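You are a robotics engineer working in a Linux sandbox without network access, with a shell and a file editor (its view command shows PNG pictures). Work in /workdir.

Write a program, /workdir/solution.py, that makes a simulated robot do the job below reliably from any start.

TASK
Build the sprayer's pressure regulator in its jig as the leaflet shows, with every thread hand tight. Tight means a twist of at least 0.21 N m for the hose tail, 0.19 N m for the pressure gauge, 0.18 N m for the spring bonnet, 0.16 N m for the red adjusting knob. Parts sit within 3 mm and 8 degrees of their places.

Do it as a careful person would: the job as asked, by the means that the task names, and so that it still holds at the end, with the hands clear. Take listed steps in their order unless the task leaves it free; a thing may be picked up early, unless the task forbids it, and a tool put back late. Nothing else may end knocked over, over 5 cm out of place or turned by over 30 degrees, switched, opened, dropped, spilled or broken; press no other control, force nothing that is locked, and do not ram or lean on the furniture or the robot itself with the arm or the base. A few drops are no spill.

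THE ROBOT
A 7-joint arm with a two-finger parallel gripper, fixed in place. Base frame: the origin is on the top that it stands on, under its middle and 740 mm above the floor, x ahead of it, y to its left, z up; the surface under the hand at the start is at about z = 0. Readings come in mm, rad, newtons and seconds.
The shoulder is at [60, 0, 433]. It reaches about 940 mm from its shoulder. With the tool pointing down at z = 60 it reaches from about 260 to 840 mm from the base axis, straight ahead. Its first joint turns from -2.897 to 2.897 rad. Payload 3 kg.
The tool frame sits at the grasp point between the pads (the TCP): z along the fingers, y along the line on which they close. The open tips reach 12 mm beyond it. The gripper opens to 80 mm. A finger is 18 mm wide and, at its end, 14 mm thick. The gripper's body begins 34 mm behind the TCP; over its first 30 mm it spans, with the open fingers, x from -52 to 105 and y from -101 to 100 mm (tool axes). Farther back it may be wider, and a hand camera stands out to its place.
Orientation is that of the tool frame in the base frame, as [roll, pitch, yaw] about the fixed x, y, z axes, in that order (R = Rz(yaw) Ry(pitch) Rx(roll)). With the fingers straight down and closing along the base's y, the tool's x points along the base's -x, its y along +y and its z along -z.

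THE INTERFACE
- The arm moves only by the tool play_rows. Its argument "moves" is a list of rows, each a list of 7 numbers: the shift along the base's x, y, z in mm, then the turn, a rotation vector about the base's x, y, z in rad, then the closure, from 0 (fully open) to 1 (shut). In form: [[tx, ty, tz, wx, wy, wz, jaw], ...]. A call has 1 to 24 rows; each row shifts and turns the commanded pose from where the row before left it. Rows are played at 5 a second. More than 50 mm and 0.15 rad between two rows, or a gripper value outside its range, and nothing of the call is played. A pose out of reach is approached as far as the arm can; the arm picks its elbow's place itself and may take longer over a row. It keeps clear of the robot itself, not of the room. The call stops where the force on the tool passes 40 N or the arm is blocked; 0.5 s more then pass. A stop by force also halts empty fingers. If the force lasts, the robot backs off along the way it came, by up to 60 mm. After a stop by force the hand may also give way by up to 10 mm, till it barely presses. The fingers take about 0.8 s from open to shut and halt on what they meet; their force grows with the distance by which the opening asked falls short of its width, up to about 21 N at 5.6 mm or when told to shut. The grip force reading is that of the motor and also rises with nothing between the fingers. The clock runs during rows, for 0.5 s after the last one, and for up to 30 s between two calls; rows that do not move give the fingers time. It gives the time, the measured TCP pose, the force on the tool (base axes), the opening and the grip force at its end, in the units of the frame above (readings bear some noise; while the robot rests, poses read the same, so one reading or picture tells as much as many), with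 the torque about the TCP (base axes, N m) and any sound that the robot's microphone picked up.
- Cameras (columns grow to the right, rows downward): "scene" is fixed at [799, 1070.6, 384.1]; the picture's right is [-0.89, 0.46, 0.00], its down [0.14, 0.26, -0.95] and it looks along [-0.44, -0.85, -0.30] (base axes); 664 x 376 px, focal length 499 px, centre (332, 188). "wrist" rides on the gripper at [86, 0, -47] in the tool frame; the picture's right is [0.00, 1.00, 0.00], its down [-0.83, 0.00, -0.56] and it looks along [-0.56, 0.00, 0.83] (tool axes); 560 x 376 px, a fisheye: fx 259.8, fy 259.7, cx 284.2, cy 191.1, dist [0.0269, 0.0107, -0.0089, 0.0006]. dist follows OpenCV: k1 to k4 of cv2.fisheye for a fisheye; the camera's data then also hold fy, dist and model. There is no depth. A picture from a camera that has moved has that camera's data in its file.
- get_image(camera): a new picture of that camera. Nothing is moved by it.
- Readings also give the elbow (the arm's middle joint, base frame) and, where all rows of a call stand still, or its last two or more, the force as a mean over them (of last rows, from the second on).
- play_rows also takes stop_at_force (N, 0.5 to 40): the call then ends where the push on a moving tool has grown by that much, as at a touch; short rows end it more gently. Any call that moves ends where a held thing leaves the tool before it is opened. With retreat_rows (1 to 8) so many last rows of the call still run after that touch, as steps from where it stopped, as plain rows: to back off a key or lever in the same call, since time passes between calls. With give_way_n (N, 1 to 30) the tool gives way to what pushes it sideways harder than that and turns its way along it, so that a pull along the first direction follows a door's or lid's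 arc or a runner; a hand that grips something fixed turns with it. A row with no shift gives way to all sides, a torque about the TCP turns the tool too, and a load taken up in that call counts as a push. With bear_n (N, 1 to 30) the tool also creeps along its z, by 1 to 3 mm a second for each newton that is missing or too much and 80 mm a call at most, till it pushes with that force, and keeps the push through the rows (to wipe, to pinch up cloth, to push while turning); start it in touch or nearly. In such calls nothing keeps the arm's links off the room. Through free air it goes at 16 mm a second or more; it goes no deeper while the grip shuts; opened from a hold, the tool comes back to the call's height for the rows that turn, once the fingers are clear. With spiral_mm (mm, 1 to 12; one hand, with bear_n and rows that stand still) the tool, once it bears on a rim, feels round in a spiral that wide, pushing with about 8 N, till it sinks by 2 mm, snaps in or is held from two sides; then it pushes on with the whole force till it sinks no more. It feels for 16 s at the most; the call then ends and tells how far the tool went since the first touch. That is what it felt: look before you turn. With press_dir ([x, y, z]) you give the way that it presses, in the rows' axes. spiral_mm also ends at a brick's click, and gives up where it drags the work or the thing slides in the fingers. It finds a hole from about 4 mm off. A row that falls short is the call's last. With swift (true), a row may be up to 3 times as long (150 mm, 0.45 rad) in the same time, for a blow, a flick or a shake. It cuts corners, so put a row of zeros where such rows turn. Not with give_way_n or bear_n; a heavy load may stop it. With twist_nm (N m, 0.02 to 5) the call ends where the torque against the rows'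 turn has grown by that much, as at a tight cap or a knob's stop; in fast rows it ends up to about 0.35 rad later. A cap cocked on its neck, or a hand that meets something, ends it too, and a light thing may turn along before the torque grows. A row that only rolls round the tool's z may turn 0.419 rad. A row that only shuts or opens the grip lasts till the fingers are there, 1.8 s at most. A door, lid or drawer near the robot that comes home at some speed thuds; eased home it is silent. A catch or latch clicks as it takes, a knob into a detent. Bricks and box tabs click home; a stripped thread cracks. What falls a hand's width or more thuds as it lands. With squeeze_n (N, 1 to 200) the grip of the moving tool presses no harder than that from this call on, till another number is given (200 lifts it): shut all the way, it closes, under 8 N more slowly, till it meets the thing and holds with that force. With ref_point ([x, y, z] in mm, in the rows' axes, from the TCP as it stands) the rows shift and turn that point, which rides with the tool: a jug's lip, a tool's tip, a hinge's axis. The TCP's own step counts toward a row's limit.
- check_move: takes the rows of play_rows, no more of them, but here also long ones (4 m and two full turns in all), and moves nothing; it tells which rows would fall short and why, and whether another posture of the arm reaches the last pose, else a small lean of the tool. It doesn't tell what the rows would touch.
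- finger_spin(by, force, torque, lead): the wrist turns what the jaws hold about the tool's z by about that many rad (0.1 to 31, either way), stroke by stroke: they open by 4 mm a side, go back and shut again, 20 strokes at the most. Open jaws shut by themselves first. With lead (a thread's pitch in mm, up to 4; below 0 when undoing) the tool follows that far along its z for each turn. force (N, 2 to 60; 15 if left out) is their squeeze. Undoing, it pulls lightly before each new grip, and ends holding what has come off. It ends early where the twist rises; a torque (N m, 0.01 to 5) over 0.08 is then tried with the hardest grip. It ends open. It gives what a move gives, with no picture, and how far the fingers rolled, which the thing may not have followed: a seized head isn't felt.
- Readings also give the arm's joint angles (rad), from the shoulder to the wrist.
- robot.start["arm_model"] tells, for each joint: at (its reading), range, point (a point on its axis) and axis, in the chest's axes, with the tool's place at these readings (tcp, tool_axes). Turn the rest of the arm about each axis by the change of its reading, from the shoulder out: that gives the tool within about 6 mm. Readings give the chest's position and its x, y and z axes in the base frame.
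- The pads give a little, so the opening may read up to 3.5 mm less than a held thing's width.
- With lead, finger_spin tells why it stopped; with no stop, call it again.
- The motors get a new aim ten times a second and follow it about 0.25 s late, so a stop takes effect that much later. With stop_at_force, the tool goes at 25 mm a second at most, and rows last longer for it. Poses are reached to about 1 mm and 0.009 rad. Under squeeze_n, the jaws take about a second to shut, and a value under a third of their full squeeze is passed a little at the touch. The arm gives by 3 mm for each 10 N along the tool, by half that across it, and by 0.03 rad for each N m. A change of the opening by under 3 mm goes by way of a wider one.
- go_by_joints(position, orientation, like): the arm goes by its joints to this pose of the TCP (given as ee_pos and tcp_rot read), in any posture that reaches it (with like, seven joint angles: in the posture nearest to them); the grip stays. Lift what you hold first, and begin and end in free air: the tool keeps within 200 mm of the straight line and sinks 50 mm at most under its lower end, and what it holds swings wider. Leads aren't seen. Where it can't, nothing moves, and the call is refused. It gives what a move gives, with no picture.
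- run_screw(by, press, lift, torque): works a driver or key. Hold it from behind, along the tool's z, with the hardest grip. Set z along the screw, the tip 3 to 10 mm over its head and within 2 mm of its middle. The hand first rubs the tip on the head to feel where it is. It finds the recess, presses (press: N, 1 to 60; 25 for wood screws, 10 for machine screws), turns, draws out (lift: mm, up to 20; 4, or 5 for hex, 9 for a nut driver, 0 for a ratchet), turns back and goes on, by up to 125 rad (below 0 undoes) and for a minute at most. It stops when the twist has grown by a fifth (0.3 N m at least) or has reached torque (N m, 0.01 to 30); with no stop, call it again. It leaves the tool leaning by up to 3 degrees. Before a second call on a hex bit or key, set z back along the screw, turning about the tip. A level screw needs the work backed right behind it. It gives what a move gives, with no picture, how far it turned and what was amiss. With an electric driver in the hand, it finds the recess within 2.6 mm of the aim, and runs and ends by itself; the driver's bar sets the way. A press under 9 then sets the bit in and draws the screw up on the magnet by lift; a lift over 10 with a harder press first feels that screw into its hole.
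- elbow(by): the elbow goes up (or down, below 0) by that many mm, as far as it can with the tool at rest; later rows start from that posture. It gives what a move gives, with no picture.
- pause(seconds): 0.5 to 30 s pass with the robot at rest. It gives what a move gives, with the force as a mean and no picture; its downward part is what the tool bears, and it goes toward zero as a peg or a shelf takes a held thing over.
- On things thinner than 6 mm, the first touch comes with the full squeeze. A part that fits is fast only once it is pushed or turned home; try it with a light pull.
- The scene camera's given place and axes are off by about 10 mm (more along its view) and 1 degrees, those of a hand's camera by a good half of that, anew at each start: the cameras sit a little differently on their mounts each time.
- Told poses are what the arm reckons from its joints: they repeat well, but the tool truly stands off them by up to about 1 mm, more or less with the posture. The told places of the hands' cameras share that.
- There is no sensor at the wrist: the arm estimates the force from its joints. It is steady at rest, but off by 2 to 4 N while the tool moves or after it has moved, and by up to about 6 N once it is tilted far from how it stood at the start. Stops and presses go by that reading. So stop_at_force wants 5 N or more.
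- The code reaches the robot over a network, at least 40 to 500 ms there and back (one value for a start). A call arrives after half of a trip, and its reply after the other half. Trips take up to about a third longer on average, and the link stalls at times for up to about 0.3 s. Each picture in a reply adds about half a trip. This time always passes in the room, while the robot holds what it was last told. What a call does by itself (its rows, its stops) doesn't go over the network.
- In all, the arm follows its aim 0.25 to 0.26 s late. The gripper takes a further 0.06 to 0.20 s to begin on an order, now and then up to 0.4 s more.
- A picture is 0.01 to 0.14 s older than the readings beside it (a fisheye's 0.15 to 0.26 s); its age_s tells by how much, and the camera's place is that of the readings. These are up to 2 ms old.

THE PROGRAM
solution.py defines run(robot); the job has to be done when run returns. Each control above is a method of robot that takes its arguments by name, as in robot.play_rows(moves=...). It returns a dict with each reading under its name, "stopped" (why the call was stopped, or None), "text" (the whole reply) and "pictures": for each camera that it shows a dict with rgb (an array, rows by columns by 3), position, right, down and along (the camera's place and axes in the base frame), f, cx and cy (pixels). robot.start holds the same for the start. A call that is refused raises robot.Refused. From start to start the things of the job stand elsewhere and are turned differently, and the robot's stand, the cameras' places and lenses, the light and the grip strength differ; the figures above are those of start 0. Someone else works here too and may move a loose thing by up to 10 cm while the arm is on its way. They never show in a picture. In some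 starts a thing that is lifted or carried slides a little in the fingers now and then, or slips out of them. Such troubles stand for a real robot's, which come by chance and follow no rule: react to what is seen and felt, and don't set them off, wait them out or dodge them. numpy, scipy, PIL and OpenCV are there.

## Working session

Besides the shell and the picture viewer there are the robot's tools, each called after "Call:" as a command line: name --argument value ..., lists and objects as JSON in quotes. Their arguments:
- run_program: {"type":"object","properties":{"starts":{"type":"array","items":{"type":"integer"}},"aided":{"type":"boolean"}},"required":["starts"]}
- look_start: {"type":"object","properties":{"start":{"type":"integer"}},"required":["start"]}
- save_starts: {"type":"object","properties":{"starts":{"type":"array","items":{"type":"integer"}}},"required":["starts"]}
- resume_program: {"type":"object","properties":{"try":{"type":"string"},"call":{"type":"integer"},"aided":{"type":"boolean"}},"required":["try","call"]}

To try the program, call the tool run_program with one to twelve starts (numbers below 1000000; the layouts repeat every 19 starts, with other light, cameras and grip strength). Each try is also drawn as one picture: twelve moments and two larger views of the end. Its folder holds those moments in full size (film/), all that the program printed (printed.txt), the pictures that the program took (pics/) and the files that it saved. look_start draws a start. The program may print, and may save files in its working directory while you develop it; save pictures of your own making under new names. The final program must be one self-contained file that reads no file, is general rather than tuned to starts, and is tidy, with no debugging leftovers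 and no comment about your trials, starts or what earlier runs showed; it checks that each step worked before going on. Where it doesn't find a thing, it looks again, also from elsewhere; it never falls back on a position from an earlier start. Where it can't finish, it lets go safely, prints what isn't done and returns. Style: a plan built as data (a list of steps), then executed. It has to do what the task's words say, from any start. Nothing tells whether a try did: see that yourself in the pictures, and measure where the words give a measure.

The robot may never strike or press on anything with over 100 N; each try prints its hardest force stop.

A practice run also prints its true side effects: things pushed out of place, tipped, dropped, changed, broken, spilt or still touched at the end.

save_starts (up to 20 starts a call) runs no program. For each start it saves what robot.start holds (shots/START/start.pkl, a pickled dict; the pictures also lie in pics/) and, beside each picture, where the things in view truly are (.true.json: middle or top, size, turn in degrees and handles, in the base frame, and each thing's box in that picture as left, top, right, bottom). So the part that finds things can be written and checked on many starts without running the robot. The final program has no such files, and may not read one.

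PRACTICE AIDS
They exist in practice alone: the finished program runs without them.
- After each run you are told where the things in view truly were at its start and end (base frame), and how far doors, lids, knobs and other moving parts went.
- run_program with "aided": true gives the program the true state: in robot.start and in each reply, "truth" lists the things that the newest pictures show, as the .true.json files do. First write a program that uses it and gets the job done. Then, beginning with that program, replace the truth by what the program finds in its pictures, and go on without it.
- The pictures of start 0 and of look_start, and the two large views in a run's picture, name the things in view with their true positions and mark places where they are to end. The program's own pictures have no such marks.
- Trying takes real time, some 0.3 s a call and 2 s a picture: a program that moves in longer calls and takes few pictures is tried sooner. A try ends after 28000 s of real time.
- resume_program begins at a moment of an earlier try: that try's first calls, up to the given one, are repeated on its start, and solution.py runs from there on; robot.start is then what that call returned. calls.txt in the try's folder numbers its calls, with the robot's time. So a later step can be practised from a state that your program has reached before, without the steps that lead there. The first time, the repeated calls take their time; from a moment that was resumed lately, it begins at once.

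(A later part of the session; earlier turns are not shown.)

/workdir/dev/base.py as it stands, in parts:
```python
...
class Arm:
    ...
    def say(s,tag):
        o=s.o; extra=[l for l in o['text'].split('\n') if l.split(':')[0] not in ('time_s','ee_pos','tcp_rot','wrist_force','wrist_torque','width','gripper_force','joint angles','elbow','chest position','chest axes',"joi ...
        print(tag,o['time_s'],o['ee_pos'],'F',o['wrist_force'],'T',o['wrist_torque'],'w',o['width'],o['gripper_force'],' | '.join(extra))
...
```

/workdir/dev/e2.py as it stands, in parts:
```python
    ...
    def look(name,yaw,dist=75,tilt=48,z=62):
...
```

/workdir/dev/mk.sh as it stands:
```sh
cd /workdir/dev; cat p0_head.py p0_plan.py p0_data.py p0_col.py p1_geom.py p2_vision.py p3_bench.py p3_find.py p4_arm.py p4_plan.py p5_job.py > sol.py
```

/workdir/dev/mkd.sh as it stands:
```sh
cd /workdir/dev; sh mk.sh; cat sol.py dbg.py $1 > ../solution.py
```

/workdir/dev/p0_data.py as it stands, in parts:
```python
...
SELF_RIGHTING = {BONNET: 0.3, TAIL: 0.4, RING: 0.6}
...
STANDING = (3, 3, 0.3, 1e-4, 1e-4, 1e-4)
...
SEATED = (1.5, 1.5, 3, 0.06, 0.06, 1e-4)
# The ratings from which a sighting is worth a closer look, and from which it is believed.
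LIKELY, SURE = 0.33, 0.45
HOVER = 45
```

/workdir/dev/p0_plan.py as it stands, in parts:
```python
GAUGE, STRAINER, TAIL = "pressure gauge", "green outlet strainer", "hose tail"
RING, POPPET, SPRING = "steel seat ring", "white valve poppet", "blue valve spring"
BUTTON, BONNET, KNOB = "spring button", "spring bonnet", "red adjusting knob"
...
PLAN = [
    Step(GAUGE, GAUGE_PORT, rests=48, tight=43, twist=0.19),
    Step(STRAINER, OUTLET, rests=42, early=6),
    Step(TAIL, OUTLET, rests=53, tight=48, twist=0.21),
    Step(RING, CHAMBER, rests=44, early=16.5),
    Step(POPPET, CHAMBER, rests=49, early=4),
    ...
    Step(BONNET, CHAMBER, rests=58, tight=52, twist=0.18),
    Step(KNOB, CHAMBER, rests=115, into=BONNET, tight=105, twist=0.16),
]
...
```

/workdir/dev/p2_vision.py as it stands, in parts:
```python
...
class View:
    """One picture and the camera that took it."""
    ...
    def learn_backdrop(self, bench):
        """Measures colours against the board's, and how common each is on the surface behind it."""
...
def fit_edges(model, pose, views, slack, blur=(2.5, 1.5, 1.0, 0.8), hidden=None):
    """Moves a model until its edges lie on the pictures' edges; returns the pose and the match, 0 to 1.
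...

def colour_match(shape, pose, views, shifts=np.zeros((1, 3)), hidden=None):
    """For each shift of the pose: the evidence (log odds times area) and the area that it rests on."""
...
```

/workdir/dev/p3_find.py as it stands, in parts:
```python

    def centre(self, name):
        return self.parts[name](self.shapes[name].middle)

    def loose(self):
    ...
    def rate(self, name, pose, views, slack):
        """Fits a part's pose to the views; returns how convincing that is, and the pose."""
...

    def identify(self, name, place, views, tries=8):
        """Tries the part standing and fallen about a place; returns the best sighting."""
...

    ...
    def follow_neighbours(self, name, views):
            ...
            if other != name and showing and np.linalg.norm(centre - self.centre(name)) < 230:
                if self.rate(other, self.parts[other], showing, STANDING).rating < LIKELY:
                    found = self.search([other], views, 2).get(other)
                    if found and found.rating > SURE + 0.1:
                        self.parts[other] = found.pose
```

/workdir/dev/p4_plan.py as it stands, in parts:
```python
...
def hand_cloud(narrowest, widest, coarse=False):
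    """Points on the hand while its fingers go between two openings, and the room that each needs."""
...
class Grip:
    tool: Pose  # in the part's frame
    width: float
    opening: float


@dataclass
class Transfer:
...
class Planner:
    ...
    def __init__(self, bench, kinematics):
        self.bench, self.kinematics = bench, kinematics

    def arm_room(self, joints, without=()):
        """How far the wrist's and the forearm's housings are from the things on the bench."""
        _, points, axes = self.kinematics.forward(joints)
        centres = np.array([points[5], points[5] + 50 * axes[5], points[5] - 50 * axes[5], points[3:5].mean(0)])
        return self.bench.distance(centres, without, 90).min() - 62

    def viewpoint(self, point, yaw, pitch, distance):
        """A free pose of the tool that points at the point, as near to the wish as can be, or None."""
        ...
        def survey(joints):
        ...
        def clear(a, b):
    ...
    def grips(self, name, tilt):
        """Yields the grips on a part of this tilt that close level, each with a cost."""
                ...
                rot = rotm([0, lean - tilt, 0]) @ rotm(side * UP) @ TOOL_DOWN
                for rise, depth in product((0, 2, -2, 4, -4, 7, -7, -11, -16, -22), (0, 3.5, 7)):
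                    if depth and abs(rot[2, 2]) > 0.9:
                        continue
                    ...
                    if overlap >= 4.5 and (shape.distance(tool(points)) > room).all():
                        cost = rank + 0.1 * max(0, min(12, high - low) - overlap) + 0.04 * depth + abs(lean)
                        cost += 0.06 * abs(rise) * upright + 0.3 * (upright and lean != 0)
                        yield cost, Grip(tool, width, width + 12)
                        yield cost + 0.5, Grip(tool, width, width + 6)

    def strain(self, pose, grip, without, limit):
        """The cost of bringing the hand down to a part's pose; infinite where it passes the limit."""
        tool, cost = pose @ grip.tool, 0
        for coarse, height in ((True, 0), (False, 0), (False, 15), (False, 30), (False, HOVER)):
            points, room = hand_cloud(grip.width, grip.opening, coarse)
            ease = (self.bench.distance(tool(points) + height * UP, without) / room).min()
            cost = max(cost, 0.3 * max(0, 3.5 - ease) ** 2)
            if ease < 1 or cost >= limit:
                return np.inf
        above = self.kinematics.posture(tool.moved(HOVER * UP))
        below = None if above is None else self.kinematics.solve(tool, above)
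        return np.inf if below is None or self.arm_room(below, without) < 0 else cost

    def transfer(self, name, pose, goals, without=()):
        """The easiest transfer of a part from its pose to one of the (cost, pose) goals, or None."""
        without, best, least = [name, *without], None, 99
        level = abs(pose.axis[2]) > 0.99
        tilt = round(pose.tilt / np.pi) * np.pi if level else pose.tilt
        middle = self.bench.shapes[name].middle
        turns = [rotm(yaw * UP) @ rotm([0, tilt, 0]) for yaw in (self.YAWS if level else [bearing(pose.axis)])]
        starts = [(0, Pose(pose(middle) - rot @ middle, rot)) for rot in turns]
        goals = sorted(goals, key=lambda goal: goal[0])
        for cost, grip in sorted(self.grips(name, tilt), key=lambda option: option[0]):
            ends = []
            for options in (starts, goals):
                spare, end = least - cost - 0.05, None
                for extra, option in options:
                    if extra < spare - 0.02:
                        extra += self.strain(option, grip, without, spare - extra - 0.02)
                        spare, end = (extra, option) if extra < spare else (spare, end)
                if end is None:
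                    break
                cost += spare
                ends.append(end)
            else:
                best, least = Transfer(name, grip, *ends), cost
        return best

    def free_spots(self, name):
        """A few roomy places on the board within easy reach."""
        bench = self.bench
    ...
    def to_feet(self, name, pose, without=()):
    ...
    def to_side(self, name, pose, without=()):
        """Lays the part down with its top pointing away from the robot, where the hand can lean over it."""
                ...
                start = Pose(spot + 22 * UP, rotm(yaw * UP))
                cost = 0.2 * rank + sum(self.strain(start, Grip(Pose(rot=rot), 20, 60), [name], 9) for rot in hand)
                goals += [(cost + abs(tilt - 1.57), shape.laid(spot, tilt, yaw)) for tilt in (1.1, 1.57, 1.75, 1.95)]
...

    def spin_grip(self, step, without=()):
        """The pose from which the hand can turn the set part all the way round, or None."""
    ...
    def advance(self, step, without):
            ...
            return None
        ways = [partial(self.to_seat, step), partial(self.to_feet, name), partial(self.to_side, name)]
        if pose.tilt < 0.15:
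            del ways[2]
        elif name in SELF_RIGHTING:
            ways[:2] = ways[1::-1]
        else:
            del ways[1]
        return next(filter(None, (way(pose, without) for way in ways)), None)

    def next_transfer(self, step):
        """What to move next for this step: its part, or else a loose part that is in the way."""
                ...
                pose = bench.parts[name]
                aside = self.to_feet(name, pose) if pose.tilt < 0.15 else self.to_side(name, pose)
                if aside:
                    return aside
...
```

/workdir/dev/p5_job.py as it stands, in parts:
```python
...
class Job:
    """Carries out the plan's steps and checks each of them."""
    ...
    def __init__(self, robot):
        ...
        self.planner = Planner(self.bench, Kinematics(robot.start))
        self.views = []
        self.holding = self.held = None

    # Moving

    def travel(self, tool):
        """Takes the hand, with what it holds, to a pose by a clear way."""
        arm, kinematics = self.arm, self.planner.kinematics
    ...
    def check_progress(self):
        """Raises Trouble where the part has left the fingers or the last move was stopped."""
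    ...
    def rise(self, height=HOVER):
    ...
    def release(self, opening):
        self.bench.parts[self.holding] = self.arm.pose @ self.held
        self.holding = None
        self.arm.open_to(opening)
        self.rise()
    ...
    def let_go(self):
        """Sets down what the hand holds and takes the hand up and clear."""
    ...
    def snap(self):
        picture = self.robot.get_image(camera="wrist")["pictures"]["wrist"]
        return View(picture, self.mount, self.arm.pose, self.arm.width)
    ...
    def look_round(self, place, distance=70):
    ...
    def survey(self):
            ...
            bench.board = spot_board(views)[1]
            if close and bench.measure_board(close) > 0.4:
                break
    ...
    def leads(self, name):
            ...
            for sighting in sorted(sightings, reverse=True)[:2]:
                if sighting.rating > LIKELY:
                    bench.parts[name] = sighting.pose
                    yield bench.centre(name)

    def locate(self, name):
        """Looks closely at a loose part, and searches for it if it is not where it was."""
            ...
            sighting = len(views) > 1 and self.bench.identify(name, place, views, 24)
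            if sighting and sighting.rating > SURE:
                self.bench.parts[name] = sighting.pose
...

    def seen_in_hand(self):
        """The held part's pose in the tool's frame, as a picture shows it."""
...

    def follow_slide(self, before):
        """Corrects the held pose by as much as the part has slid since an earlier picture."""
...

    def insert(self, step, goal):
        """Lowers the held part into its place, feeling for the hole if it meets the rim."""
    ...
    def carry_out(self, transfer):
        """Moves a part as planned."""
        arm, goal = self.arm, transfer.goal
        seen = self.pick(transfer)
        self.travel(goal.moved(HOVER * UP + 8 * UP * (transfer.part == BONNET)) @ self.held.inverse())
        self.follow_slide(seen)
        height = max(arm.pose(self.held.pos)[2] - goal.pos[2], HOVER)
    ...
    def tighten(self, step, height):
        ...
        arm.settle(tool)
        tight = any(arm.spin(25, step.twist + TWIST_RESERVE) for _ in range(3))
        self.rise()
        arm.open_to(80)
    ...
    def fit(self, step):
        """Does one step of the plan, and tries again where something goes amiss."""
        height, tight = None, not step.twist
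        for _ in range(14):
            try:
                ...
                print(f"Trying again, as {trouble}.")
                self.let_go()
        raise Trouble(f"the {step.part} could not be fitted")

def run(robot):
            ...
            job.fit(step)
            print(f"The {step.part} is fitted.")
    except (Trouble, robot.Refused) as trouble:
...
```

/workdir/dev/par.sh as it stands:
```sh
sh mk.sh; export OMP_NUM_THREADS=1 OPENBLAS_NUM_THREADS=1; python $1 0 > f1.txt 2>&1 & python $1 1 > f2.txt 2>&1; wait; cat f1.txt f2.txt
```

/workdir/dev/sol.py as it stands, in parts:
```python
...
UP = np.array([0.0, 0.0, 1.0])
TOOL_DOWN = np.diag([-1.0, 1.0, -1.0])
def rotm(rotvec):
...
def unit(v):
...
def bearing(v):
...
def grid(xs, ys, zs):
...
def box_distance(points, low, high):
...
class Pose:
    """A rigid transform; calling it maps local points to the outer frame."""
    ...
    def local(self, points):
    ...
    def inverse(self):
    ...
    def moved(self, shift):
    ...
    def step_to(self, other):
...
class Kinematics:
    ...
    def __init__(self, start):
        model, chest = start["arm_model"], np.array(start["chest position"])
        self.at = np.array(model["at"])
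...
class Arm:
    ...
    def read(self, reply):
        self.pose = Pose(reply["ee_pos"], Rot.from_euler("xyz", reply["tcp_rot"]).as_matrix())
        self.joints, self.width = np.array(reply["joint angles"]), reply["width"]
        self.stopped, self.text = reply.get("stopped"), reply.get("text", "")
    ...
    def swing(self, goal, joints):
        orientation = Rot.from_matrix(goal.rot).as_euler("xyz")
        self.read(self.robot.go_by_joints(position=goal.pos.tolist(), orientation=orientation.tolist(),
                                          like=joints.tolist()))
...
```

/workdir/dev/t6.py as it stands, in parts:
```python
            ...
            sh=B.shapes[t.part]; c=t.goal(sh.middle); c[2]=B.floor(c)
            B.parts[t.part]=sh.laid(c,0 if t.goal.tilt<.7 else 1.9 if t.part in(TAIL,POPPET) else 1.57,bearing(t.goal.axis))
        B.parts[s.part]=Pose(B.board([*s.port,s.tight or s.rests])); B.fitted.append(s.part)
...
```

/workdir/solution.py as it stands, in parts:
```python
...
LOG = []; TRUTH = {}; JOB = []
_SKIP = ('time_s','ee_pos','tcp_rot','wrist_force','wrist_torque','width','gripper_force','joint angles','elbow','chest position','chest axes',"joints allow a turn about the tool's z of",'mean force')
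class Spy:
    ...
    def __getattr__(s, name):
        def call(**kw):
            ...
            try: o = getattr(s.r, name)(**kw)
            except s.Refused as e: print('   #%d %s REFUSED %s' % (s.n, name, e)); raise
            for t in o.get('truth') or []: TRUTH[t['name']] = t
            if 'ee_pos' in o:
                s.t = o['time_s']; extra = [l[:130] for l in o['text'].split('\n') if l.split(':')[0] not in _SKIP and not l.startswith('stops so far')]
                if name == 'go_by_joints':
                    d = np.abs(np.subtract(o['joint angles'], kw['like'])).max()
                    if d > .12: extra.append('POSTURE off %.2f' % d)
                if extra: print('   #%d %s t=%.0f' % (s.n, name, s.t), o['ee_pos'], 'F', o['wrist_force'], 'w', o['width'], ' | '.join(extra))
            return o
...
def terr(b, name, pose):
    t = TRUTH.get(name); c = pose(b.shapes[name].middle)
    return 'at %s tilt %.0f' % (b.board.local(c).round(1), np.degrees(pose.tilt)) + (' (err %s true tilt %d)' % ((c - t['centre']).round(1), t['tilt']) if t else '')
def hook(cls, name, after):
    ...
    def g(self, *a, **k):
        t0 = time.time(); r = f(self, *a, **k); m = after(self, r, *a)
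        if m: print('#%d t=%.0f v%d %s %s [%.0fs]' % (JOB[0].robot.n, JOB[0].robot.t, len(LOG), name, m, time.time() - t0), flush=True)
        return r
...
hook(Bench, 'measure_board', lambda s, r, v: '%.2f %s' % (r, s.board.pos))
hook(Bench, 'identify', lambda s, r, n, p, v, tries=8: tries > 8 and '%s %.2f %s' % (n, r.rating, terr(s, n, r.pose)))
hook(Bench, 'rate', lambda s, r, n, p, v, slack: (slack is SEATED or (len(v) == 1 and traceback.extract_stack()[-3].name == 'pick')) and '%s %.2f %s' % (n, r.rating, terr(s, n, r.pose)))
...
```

View /workdir/m0.png

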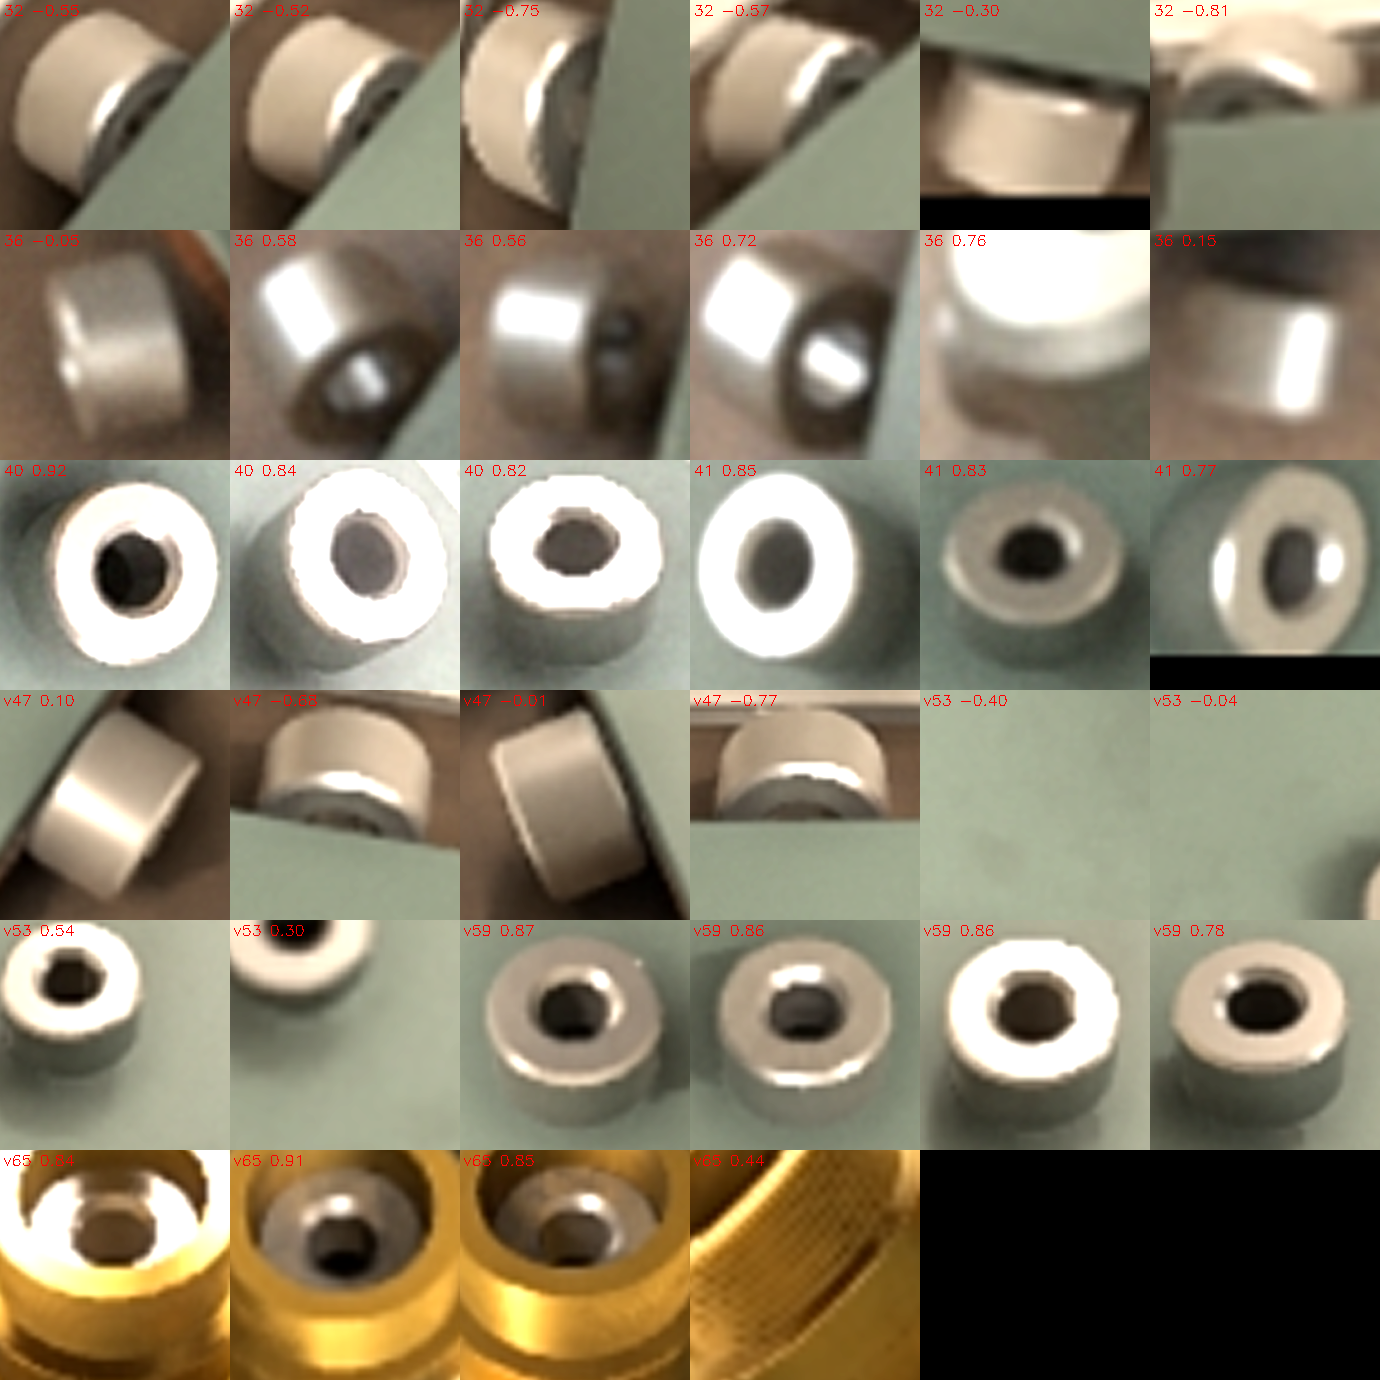

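```bash
cd /workdir/dev; python - <<'E'
import re
def sub(f,a,b,n=1):
    s=open(f).read(); assert s.count(a)>=1,(f,a); open(f,'w').write(s.replace(a,b) if n==0 else s.replace(a,b,n))
sub('p0_plan.py','rests=115','rests=114.5')
sub('p0_data.py','''# The ratings from which a sighting is worth a closer look, and from which it is believed.
LIKELY, SURE = 0.33, 0.45
''','''# The ratings from which a sighting is believed, and from which it is worth a closer look.
SURE = {GAUGE: 0.33, BONNET: 0.36, KNOB: 0.33, SPRING: 0.42, STRAINER: 0.52, TAIL: 0.5, POPPET: 0.43, RING: 0.48,
        BUTTON: 0.48}
LIKELY = {name: 0.68 * rating for name, rating in SURE.items()}
''')
sub('p3_find.py','STANDING).rating < LIKELY:','STANDING).rating < LIKELY[other]:')
sub('p3_find.py','found.rating > SURE + 0.1','found.rating > SURE[other] + 0.05')
sub('p3_find.py','\n\n    def centre','\n    def centre') if open('p3_find.py').read().startswith('\n\n') else None
sub('p2_vision.py','''def colour_match(''','''def fit_in_hand(shape, pose, view):
    """The pose of a held part: the given one, unless the picture clearly shows that it has slid."""
    def hidden(points, eye):
        way = view.tool.local(points + np.geomspace(1, 30, 8)[:, None, None] * unit(eye - points))
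        return np.min([box_distance(way, *box).min(0) for box in finger_boxes(view.opening + 1.5)], axis=0) < 0

    def shift(fit):
        return fit[0](shape.middle) - pose(shape.middle)

    view.usable = np.pad(np.ones_like(view.usable[2:-2, 2:-2]), 2)
    x, y, z = view.tool.rot.T
    slack = np.array([np.r_[x, 0, 0, 0], np.r_[0.4 * y, 0, 0, 0], np.r_[z, 0, 0, 0], np.r_[0, 0, 0, 0.03 * y]])
    across = unit(np.cross(pose(shape.middle) - view.pose.pos, y))
    stays = fit_edges(shape, pose, [view], slack * [[0.3], [1], [0.3], [0.5]], (1.5, 1, 0.8), hidden)
    slid = max((fit_edges(shape, pose.moved(k * across), [view], slack, hidden=hidden) for k in range(-10, 11, 2)),
               key=lambda fit: fit[1] - 0.01 * np.linalg.norm(shift(fit)))
    if slid[1] < stays[1] + 0.08 or abs(shift(slid) @ across) < 1.3:
        return pose
    return fit_edges(shape, slid[0], [view], 2 * slack, hidden=hidden)[0]


def colour_match(''')

# planner
sub('p4_plan.py','''    width: float
    opening: float
''','''    width: float
    opening: float
    play: float = 0  # how much narrower the part may turn out
''')
sub('p4_plan.py','''        self.bench, self.kinematics = bench, kinematics
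''','''        self.bench, self.kinematics = bench, kinematics
        self.setbacks, self.chance = 0, np.random.default_rng(0)

    def ranked(self, options):
        """Sorts (cost, choice) pairs; after setbacks the costs are shaken, so that other choices get a turn."""
        shake = 0.4 * np.clip(self.setbacks - 1, 0, 3)
        return sorted(((cost + shake * self.chance.random(), choice) for cost, choice in options), key=lambda o: o[0])
''')
sub('p4_plan.py','''                        cost = rank + 0.1 * max(0, min(12, high - low) - overlap) + 0.04 * depth + abs(lean)
                        cost += 0.06 * abs(rise) * upright + 0.3 * (upright and lean != 0)
                        yield cost, Grip(tool, width, width + 12)
                        yield cost + 0.5, Grip(tool, width, width + 6)
''','''                        cost = rank + 0.1 * max(0, min(12, high - low) - overlap) + 0.04 * depth
                        cost += 0.06 * abs(rise) * upright + 0.3 * (upright and lean != 0) + 0.1 * abs(lean)
                        yield cost, Grip(tool, width, width + 12)
                        yield cost + 0.5, Grip(tool, width, width + 6)

    def rough_grips(self, name, tilt):
        """Yields grips that close across the part at any angle; they do for carrying it to a better place."""
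        shape = self.bench.shapes[name]
        for yaw, lean in product(self.YAWS, (0, 0.2, -0.2, 0.4, -0.4)):
            rot = rotm([0, -tilt, 0]) @ rotm(yaw * UP) @ rotm([0, lean, 0]) @ TOOL_DOWN
            rim = shape.rim @ rot
            ends = np.array([rim[:, 1].min(), rim[:, 1].max()])
            touches = np.array([rim[np.abs(rim[:, 1] - end) < 1].mean(0) for end in ends])
            width, skew = round(np.ptp(ends)), np.arccos(unit(touches[1] - touches[0])[1])
            points, room = hand_cloud(width + 3, width + 3)
            for shift in grid((0, 4, -4), [0], (0, -3.5, -7)) if skew < 0.6 and width < 72 else ():
                middle = touches.mean(0) + shift
                tool = Pose(rot @ middle, rot)
                on_pads = (box_distance(touches - middle, (-8, -40, -10), (8, 40, 11)) < 0).all()
                if on_pads and (shape.distance(tool(points)) > room).all():
                    yield 2 * skew + 0.06 * np.abs(shift).sum(), Grip(tool, width, width + 8, play=0.4 * width)
''')
sub('p4_plan.py','''        tool, cost = pose @ grip.tool, 0
''','''        tool = pose @ grip.tool
        cost = leaning = 0.8 * (np.pi - tool.tilt) ** 2
''')
sub('p4_plan.py','''            points, room = hand_cloud(grip.width, grip.opening, coarse)
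            ease = (self.bench.distance(tool(points) + height * UP, without) / room).min()
            cost = max(cost, 0.3 * max(0, 3.5 - ease) ** 2)
''','''            points, room = hand_cloud(grip.width, grip.opening, coarse)
            ease = (self.bench.distance(tool(points) + height * UP, without) / room).min()
            cost = max(cost, leaning + 0.3 * max(0, 3.5 - ease) ** 2)
''')
sub('p4_plan.py','''    def transfer(self, name, pose, goals, without=()):''','''    def transfer(self, name, pose, goals, without, rough=False):''')
sub('p4_plan.py','''        starts = [(0, Pose(pose(middle) - rot @ middle, rot)) for rot in turns]
        goals = sorted(goals, key=lambda goal: goal[0])
        for cost, grip in sorted(self.grips(name, tilt), key=lambda option: option[0]):''','''        starts, goals = self.ranked((0, Pose(pose(middle) - rot @ middle, rot)) for rot in turns), self.ranked(goals)
        for cost, grip in self.ranked((self.rough_grips if rough else self.grips)(name, tilt)):''')
sub('p4_plan.py','''    def spin_grip(''','''    def to_room(self, name, pose, without=()):
        """Carries the part, as it lies, out of a tight spot."""
        goals = [(0.2 * rank, self.bench.shapes[name].laid(spot, pose.tilt, yaw))
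                 for rank, spot in enumerate(self.free_spots(name)) for yaw in self.YAWS[::2]]
        return self.transfer(name, pose, goals, without, rough=True)

    def spin_grip(''')
sub('p4_plan.py','''        ways = [partial(self.to_seat, step), partial(self.to_feet, name), partial(self.to_side, name)]
        if pose.tilt < 0.15:
            del ways[2]
        elif name in SELF_RIGHTING:
            ways[:2] = ways[1::-1]
        else:
            del ways[1]
        return next(filter(None, (way(pose, without) for way in ways)), None)
''','''        seat, feet, side = partial(self.to_seat, step), partial(self.to_feet, name), partial(self.to_side, name)
        ways = [seat, feet] if pose.tilt < 0.15 else [feet, seat, side] if name in SELF_RIGHTING else [seat, side]
        return next(filter(None, (way(pose, without) for way in [*ways, partial(self.to_room, name)])), None)
''')
sub('p4_plan.py','''                aside = self.to_feet(name, pose) if pose.tilt < 0.15 else self.to_side(name, pose)
''','''                aside = (self.to_feet if pose.tilt < 0.15 else self.to_side)(name, pose) or self.to_room(name, pose)
''')

# job
s=open('p5_job.py').read()
a=s.index('    def seen_in_hand'); b=s.index('    def insert')
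s=s[:a]+'''    def last_look(self, transfer):
        """Looks from just above the part; returns the pose to take it in, which follows a rolling part."""
        bench, name, start = self.bench, transfer.part, transfer.start
        view = self.snap()
        view.learn_backdrop(bench)
        across = view.tool.rot[:, 1] * (abs(start.axis[2]) < 0.99)
        now = max(bench.rate(name, start.moved(roll * across), [view], STANDING)
                  for roll in (range(-20, 21, 5) if across.any() else [0]))
        rolled = start.moved((now.pose.pos - start.pos) @ across * across)
        if now.rating > LIKELY[name] and np.linalg.norm(now.pose.pos - rolled.pos) < 3.5:
            if np.linalg.norm(rolled.pos - start.pos) < 1:
                return start
            if self.planner.strain(rolled, transfer.grip, [name], 99) < 99:
                return rolled
        elif np.linalg.norm(start.pos - self.doubted) < 2:
            return start
        self.doubted = start.pos
        raise Trouble(f"the {name} is no longer where it was")

    def follow_slide(self):
        """Corrects the held pose where the part has slid between the fingers."""
        view = self.snap()
        self.held = view.tool.inverse() @ fit_in_hand(self.bench.shapes[self.holding], view.tool @ self.held, view)

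    # Handling

    def pick(self, transfer):
        """Takes the part up."""
        arm, name, grip = self.arm, transfer.part, transfer.grip
        self.travel((transfer.start @ grip.tool).moved(HOVER * UP))
        start = self.last_look(transfer)
        tool = start @ grip.tool
        arm.open_to(grip.opening)
        arm.settle(tool.moved(HOVER * UP))
        arm.line(tool, 5, stop_at_force=8)
        if np.linalg.norm(arm.pose.pos - tool.pos) > 3:
            raise Trouble(f"the hand did not get down to the {name}")
        if not arm.stopped:
            arm.settle(tool)
        arm.open_to(0)
        if not -4.5 - grip.play < arm.width - grip.width < 2.5:
            raise Trouble(f"the fingers missed the {name}")
        self.holding, self.held = name, arm.pose.inverse() @ start
        self.held.pos[1] = grip.tool.inverse().pos[1]
        self.rise()
        self.check_progress()

'''+s[b:]
open('p5_job.py','w').write(s)
sub('p5_job.py','seen = self.pick(transfer)','self.pick(transfer)')
sub('p5_job.py','self.follow_slide(seen)','self.follow_slide()')
sub('p5_job.py','''        self.views = []
        self.holding = self.held = None
''','''        self.holding = self.held = None  # the part in the fingers, and its pose in the tool's frame
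        self.doubted = np.zeros(3)  # where a last look has missed a part
''')
sub('p5_job.py','''        self.views = []
        for tool in filter(None, (self.planner.viewpoint(*wish) for wish in wishes)):
            with suppress(Trouble):
                self.travel(tool)
                self.views.append(self.snap())
                self.views[-1].learn_backdrop(self.bench)
        return self.views''','''        views = []
        for tool in filter(None, (self.planner.viewpoint(*wish) for wish in wishes)):
            with suppress(Trouble):
                self.travel(tool)
                views.append(self.snap())
                views[-1].learn_backdrop(self.bench)
        return views''')
sub('p5_job.py','''        self.bench.parts[self.holding] = self.arm.pose @ self.held
        self.holding = None
        self.arm.open_to(opening)''','''        """Opens the fingers and lifts the hand; a lying part first comes to rest between them."""
        pose = self.bench.parts[self.holding] = self.arm.pose @ self.held
        self.holding = None
        if pose.tilt > 0.7:
            self.arm.open_to(self.arm.width + 4)
            self.arm.rest(24)
        self.arm.open_to(opening)''')
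sub('p5_job.py','''                if sighting.rating > LIKELY:
                    bench.parts[name] = sighting.pose
                    yield''','''                if sighting.rating > LIKELY[name]:
                    bench.parts[name] = sighting.pose
                    yield''')
sub('p5_job.py','sighting.rating > SURE:','sighting.rating > SURE[name]:')
sub('p5_job.py','if sighting.rating > LIKELY:','if sighting.rating > LIKELY[name]:')
sub('p5_job.py','for _ in range(3))\n        self.rise()','for _ in range(5))\n        self.rise()')
E
cat > dbg.py <<'E'


# ---- debugging hooks
import pickle, time, traceback, builtins
np.set_printoptions(precision=2, suppress=True, linewidth=200)
LOG = []; TRUTH = {}; JOB = []
def dprint(*a, **k):
    with open('dbg.txt', 'a') as f: builtins.print(*a, file=f)
def print(*a, **k):
    dprint(*a)
    if 'is fitted' not in str(a[0]): builtins.print(*a)
_SKIP = ('time_s','ee_pos','tcp_rot','wrist_force','wrist_torque','width','gripper_force','joint angles','elbow','chest position','chest axes',"joints allow a turn about the tool's z of",'mean force')
class Spy:
    def __init__(s, r): s.r = r; s.start = r.start; s.Refused = r.Refused; s.n = 0; s.t = 0
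    def __getattr__(s, name):
        def call(**kw):
            s.n += 1
            try: o = getattr(s.r, name)(**kw)
            except s.Refused as e: dprint('   #%d %s REFUSED %s' % (s.n, name, e)); raise
            for t in o.get('truth') or []: TRUTH[t['name']] = t
            if 'ee_pos' in o:
                s.t = o['time_s']; extra = [l[:130] for l in o['text'].split('\n') if l.split(':')[0] not in _SKIP and not l.startswith('stops so far')]
                if name == 'go_by_joints':
                    d = np.abs(np.subtract(o['joint angles'], kw['like'])).max()
                    if d > .12: extra.append('POSTURE off %.2f' % d)
                if extra: dprint('   #%d %s t=%.0f' % (s.n, name, s.t), o['ee_pos'], 'F', o['wrist_force'], 'w', o['width'], ' | '.join(extra))
            return o
        return call
def terr(b, name, pose):
    t = TRUTH.get(name); c = pose(b.shapes[name].middle)
    return 'at %s tilt %.0f' % (b.board.local(c).round(1), np.degrees(pose.tilt)) + (' (err %s true tilt %d)' % ((c - t['centre']).round(1), t['tilt']) if t else '')
def hook(cls, name, after):
    f = getattr(cls, name)
    def g(self, *a, **k):
        t0 = time.time(); r = f(self, *a, **k); m = after(self, r, *a)
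        if m: dprint('#%d t=%.0f v%d %s %s [%.0fs]' % (JOB[0].robot.n, JOB[0].robot.t, len(LOG), name, m, time.time() - t0))
        return r
    setattr(cls, name, g)
def pp(p): return p and (p.pos, p.rot)
def _snap(self):
    pic = self.robot.get_image(camera="wrist")["pictures"]["wrist"]; b = self.bench; self.before = self.held
    e = dict(pic=pic, p=self.arm.pose.pos, R=self.arm.pose.rot, w=self.arm.width, q=self.arm.joints, n=self.robot.n, truth=dict(TRUTH), holding=self.holding, held=pp(self.held), parts={n: pp(p) for n, p in b.parts.items()}, fitted=list(b.fitted), board=pp(b.board), leaflet=b.leaflet, mount=(pp(self.mount.error), self.mount.bias))
    LOG.append(1); pickle.dump(e, open('log.pkl', 'ab'))
    return View(pic, self.mount, self.arm.pose, self.arm.width)
Job.snap = _snap
_ln = lambda p: np.degrees(np.arcsin(p.rot[2, 0]))
def _bad(s, n, p): return n not in TRUTH or np.linalg.norm(p(s.bench.shapes[n].middle) - TRUTH[n]['centre']) > 2 or p.tilt > .1
hook(Job, 'survey', lambda s, r: 'done' + ''.join('\n    %s %s' % (n, terr(s.bench, n, p)) for n, p in s.bench.parts.items() if _bad(s, n, p)))
hook(Bench, 'measure_board', lambda s, r, v: '%.2f %s' % (r, s.board.pos))
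hook(Bench, 'identify', lambda s, r, n, p, v, tries=8: tries > 8 and '%s %.2f %s' % (n, r.rating, terr(s, n, r.pose)))
hook(Bench, 'rate', lambda s, r, n, p, v, slack: RATES.append(r.rating))
RATES = []
hook(Planner, 'next_transfer', lambda s, t, step: RATES.clear() or '%s%s tilt %.0f>%.0f lean %.0f>%.0f w %.0f/%.0f%s tcp %s to %s' % (t.part, '' if t.step else '*', np.degrees(t.start.tilt), np.degrees(t.goal.tilt), _ln(t.start @ t.grip.tool), _ln(t.goal @ t.grip.tool), t.grip.width, t.grip.opening, ' ROUGH' * bool(t.grip.play), t.grip.tool.pos.round(), s.bench.board.local(t.goal.pos).round()))
hook(Job, 'last_look', lambda s, r, t: '%.2f rolled %.1f' % (max(RATES), np.linalg.norm(r.pos - t.start.pos)))
hook(Job, 'follow_slide', lambda s, r: RATES.clear() or 'w %.1f %s %s' % (s.arm.width, 'SLID %s' % (s.before.step_to(s.held) * [1, 1, 1, 57, 57, 57]).round(1) if np.abs(s.before.step_to(s.held)).max() > .01 else '', terr(s.bench, s.holding, s.arm.pose @ s.held)))
hook(Job, 'insert', lambda s, r, step, goal: 'foot %s' % s.bench.board.local(s.arm.pose(s.held.pos)).round(1))
def _insp(s, r, step, h):
    m = '%s %.2f %s (want %s) %s' % (step.part, max(RATES), r and round(r, 1), h, terr(s.bench, step.part, s.bench.parts[step.part])); RATES.clear(); return m
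hook(Job, 'inspect', _insp)
_init = Job.__init__
def _i(self, robot): JOB.append(self); _init(self, robot)
Job.__init__ = _i
_run = run
def run(robot):
    t0 = time.time(); spy = Spy(robot)
    try: _run(spy)
    except Exception: print(traceback.format_exc())
    print('END fitted %d real %.0f cpu %.0f sim %.0f pics %d' % (len(JOB[0].bench.fitted), time.time() - t0, time.process_time(), spy.t, len(LOG)))
E
cat > sh.sh <<'E'
# compact log
grep -v "changed by as much" $1/dbg.txt | sed -E 's/(pressure|green outlet|hose|steel seat|white valve|blue valve|red adjusting) //; s/spring (button|bonnet)/\1/; s/ +/ /g; s/\[ /[/g; s/ t=[0-9]+//; s/(\.[0-9]{2})[0-9]+/\1/g; s/ \[[0-9]s\]//; s/true tilt/T/; s/next_transfer/plan/; s/follow_slide/hand/' | cut -c1-200
E
cat > x1.py <<'E'

def _run(robot):
    job = Job(robot); job.survey(); b = job.bench; sh = b.shapes[RING]
    flip = lambda p: p.turned(np.pi * p.rot[:, 1], p(sh.middle))
    for rnd in range(2):
        job.locate(RING); t = job.planner.to_side(RING, flip(b.parts[RING])); job.carry_out(t)
        for k in range(2): job.locate(RING)
        if b.parts[RING].axis @ t.goal.axis < 0: b.parts[RING] = flip(b.parts[RING]); dprint('flipped belief')
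        job.carry_out(job.planner.to_feet(RING, b.parts[RING])); job.locate(RING); job.look_round(b.centre(RING), 35)
    for n in (POPPET, SPRING, STRAINER, BUTTON):
        job.locate(n); job.carry_out(job.planner.to_side(n, b.parts[n]))
        for k in range(2): job.locate(n)
    for step in PLAN[1:2] + PLAN[3:7]: job.fit(step)
E
sh mkd.sh x1.py; sed -i 's/1.9 if t.part in(TAIL,POPPET) else 1.57/1.9 if t.part==TAIL else t.goal.tilt/' t6.py; sh par.sh t6.py
```

```text
19 str tilt0>0 lean-8>-8 w18/30 c0.0,0.0 5s
29 tai* tilt65>90 lean-16>9 w31/43 c0.1,0.0 13s | tai* tilt109>23 lean-24>62 w31/43 c0.1,1.0 68s
35 gau* tilt180>112 lean-24>44 w42/54 c0.1,0.5 27s | gau* tilt112>90 lean-0>-22 w42/54 c0.0,0.1 37s | gau tilt90>0 lean44>-46 w42/54 c0.5,0.5 24s | rin tilt0>0 lean-8>-8 w20/32 c0.0,0.6 6s | but tilt0>0 lean-4>-4 w19/31 c0.0,0.0 2s
40 spr tilt0>0 lean12>12 w18/30 c0.0,0.0 0s | kno tilt0>0 lean-16>-16 w35/47 c0.1,0.1 2s
42 
45 spr tilt0>0 lean20>20 w18/30 c0.1,0.1 1s | but tilt0>0 lean0>0 w19/31 c0.7,0.0 2s | kno tilt0>0 lean-32>-32 w35/47 c0.3,0.2 3s
47 
50 str tilt0>0 lean-12>-12 w18/30 c0.0,0.0 4s
53 but tilt0>0 lean32>32 w19/31 c0.3,0.2 4s | kno tilt0>0 lean-12>-12 w35/47 c0.0,0.0 2s
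20 tai* tilt109>90 lean44>25 w31/43 c1.0,0.1 6s | tai* tilt109>23 lean-28>58 w31/43 c0.2,0.8 47s | spr tilt0>0 lean-24>-24 w18/30 c0.2,0.1 1s
32 rin* tilt91>90 lean-16>-17 w20/26 c0.1,0.1 3s | rin* tilt90>34 lean-16>40 w20/32 c0.1,0.4 10s | pop* tilt90>90 lean-12>-12 w20/32 c0.0,0.0 3s | pop tilt90>0 lean-16>74 w10/22 c0.1,1.3 8s
36 str tilt0>0 lean-4>-4 w18/30 c0.0,0.0 3s | rin* tilt90>90 lean-0>0 w20/26 c0.1,0.0 6s | rin* tilt90>34 lean-16>40 w20/32 c0.1,0.4 9s | but* tilt47>47 lean0>0 w20/28 c0.3,0.0 2s | but tilt47>0 lean16>-31 w19/31 c0.1,0.3 3s | kno tilt0>0 lean-12>-12 w35/47 c0.0,0.0 2s
41 
44 tai tilt0>0 lean16>16 w31/43 c0.1,0.1 1s | spr tilt0>0 lean16>16 w18/30 c0.1,0.1 0s
46 tai tilt0>0 lean-20>-20 w12/24 c0.1,0.1 5s
49 rin tilt0>0 lean-24>-24 w20/32 c0.1,0.3 10s
52 
56 tai tilt0>0 lean-12>-12 w31/43 c0.0,0.0 1s | but tilt0>0 lean-12>-12 w19/31 c0.0,0.0 3s
```

```bash
cd /workdir/dev; cat > ed.py <<'E'
def sub(f,a,b,n=1):
    s=open(f).read(); assert s.count(a)>=1,(f,a); open(f,'w').write(s.replace(a,b) if n==0 else s.replace(a,b,n))
def between(f,a,b,new):
    s=open(f).read(); i=s.index(a); j=s.index(b,i+1) if b else len(s); open(f,'w').write(s[:i]+new+s[j:])
E
python - <<'E'
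from ed import *
sub('p4_plan.py','(0, 3.5, 7)):\n                    if depth','(0, 3.5, 7, 10)):\n                    if depth')
between('p4_plan.py','    def strain','    def free_spots','''    def strain(self, pose, grip, without, limit):
        """The cost of bringing the hand down to a part's pose; infinite where it passes the limit."""
        tool, cost = pose @ grip.tool, 0
        for coarse, height in ((True, 0), (False, 0), (False, 15), (False, 30), (False, HOVER)):
            points, room = hand_cloud(grip.width, grip.opening, coarse)
            ease = (self.bench.distance(tool(points) + height * UP, without) / room).min()
            cost = max(cost, 0.3 * max(0, 3.5 - ease) ** 2)
            if ease < 1 or cost >= limit:
                return np.inf
        above = self.kinematics.posture(tool.moved(HOVER * UP))
        below = None if above is None else self.kinematics.solve(tool, above)
        return np.inf if below is None or self.arm_room(below, without) < 0 else cost

    def easiest(self, extras, poses, grip, without, limit):
        """Of the poses, each with its extra cost, the cheapest within the limit: (cost, pose or None)."""
        best = None
        for i in np.argsort(extras, kind="stable"):
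            if extras[i] > limit - 0.05:
                break
            cost = extras[i] + self.strain(poses[i], grip, without, limit - extras[i] - 0.05)
            limit, best = (cost, poses[i]) if cost < limit else (limit, best)
        return limit, best

    def transfer(self, name, pose, goals, without, rough=False):
        """The easiest transfer of a part from its pose to one of the (cost, pose) goals, or None."""
        without, middle, level = [name, *without], self.bench.shapes[name].middle, abs(pose.axis[2]) > 0.99
        tilt = round(pose.tilt / np.pi) * np.pi if level else pose.tilt
        turns = [rotm(yaw * UP) @ rotm([0, tilt, 0]) for yaw in (self.YAWS if level else [bearing(pose.axis)])]
        count, options = len(turns), []
        costs, poses = zip(*[(0, Pose(pose(middle) - rot @ middle, rot)) for rot in turns], *goals)
        costs, ups = costs + self.shake(len(costs)), np.array([option.rot[2] for option in poses])
        for cost, grip in (self.rough_grips if rough else self.grips)(name, tilt):
            extras = costs + 0.8 * np.arccos(np.clip(-ups @ grip.tool.axis, -1, 1)) ** 2
            first, last = extras[:count], extras[count:]
            options.append((cost + self.shake() + first.min() + last.min(), grip, first - first.min(), last - last.min()))
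        best, least = None, 12
        for cost, grip, first, last in sorted(options, key=lambda option: option[0]):
            taking, start = self.easiest(first, poses[:count], grip, without, least - cost)
            placing, goal = self.easiest(last, poses[count:], grip, without, least - cost - taking)
            if start and goal:
                best, least = Transfer(name, grip, start, goal), cost + taking + placing - 0.05
        return best

''')
between('p4_plan.py','    def ranked','    def arm_room','''    def shake(self, count=None):
        """Costs of chance that grow with the setbacks, so that other choices get a turn."""
        return 0.4 * np.clip(self.setbacks - 1, 0, 3) * self.chance.random(count)

''')
sub('p4_plan.py','''cost = 0.2 * rank + sum(self.strain(start, Grip(Pose(rot=rot), 20, 60), [name], 9) for rot in hand)''','''cost = sum(self.strain(start, Grip(Pose(rot=rot), 20, 60), [name], 2) for rot in hand)
                cost = min(cost, 2) + 0.2 * rank''')
sub('p5_job.py','''        height, tight = None, not step.twist
''','''        height, tight, self.planner.setbacks = None, not step.twist, 0
''')
sub('p5_job.py','''                self.let_go()
        raise''','''                self.planner.setbacks += 1
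                self.let_go()
        raise''')
E
sh par.sh t6.py
```

```text
19 str tilt0>0 lean-8>-8 w18/30 c0.0,0.0 3s
29 tai* tilt65>90 lean-16>9 w31/43 c0.0,0.0 17s | tai* tilt109>23 lean-24>62 w31/43 c0.0,0.1 6s
35 gau* tilt180>112 lean40>-28 w42/54 c0.0,0.0 17s | gau* tilt112>90 lean8>-14 w42/54 c0.0,0.0 43s | gau tilt90>0 lean44>-46 w42/54 c0.0,0.0 0s | rin tilt0>0 lean-8>-8 w20/32 c0.0,0.5 4s | but tilt0>0 lean-4>-4 w19/31 c0.0,0.0 1s
40 spr tilt0>0 lean12>12 w18/30 c0.0,0.0 0s | kno tilt0>0 lean-16>-16 w35/47 c0.0,0.0 3s
42 
45 spr tilt0>0 lean20>20 w18/30 c0.0,0.0 0s | but tilt0>0 lean0>0 w19/31 c0.7,0.0 1s | kno tilt0>0 lean-32>-32 w35/47 c0.0,0.0 1s
47 
50 str tilt0>0 lean-12>-12 w18/30 c0.0,0.0 4s
53 but tilt0>0 lean32>32 w19/31 c0.0,0.0 2s | kno tilt0>0 lean-12>-12 w35/47 c0.0,0.0 2s
20 tai* tilt109>23 lean44>-43 w12/24 c1.4,0.0 3s | spr tilt0>0 lean-24>-24 w18/30 c0.1,0.0 1s
32 rin* tilt91>90 lean-12>-13 w20/26 c0.1,0.0 4s | rin* tilt90>17 lean-20>53 w20/32 c0.0,0.0 1s | pop* tilt90>90 lean-12>-12 w20/32 c0.0,0.0 3s | pop tilt90>0 lean-20>70 w10/22 c0.1,0.0 1s
36 str tilt0>0 lean-4>-4 w18/30 c0.0,0.0 2s | rin* tilt90>90 lean-0>0 w20/26 c0.1,0.0 10s | rin* tilt90>34 lean40>-16 w20/32 c0.0,0.0 1s | but* tilt47>47 lean0>0 w20/28 c0.3,0.0 2s | but tilt47>0 lean20>-27 w19/31 c0.0,0.0 0s | kno tilt0>0 lean-12>-12 w35/47 c0.0,0.0 2s
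41 
44 tai tilt0>0 lean16>16 w31/43 c0.0,0.0 0s | spr tilt0>0 lean16>16 w18/30 c0.0,0.0 0s
46 tai tilt0>0 lean-20>-20 w12/24 c0.0,0.0 3s
49 rin tilt0>0 lean-24>-24 w20/32 c0.0,0.2 7s
52 
56 tai tilt0>0 lean-8>-8 w31/43 c0.0,0.0 1s | but tilt0>0 lean-12>-12 w19/31 c0.0,0.0 2s
```

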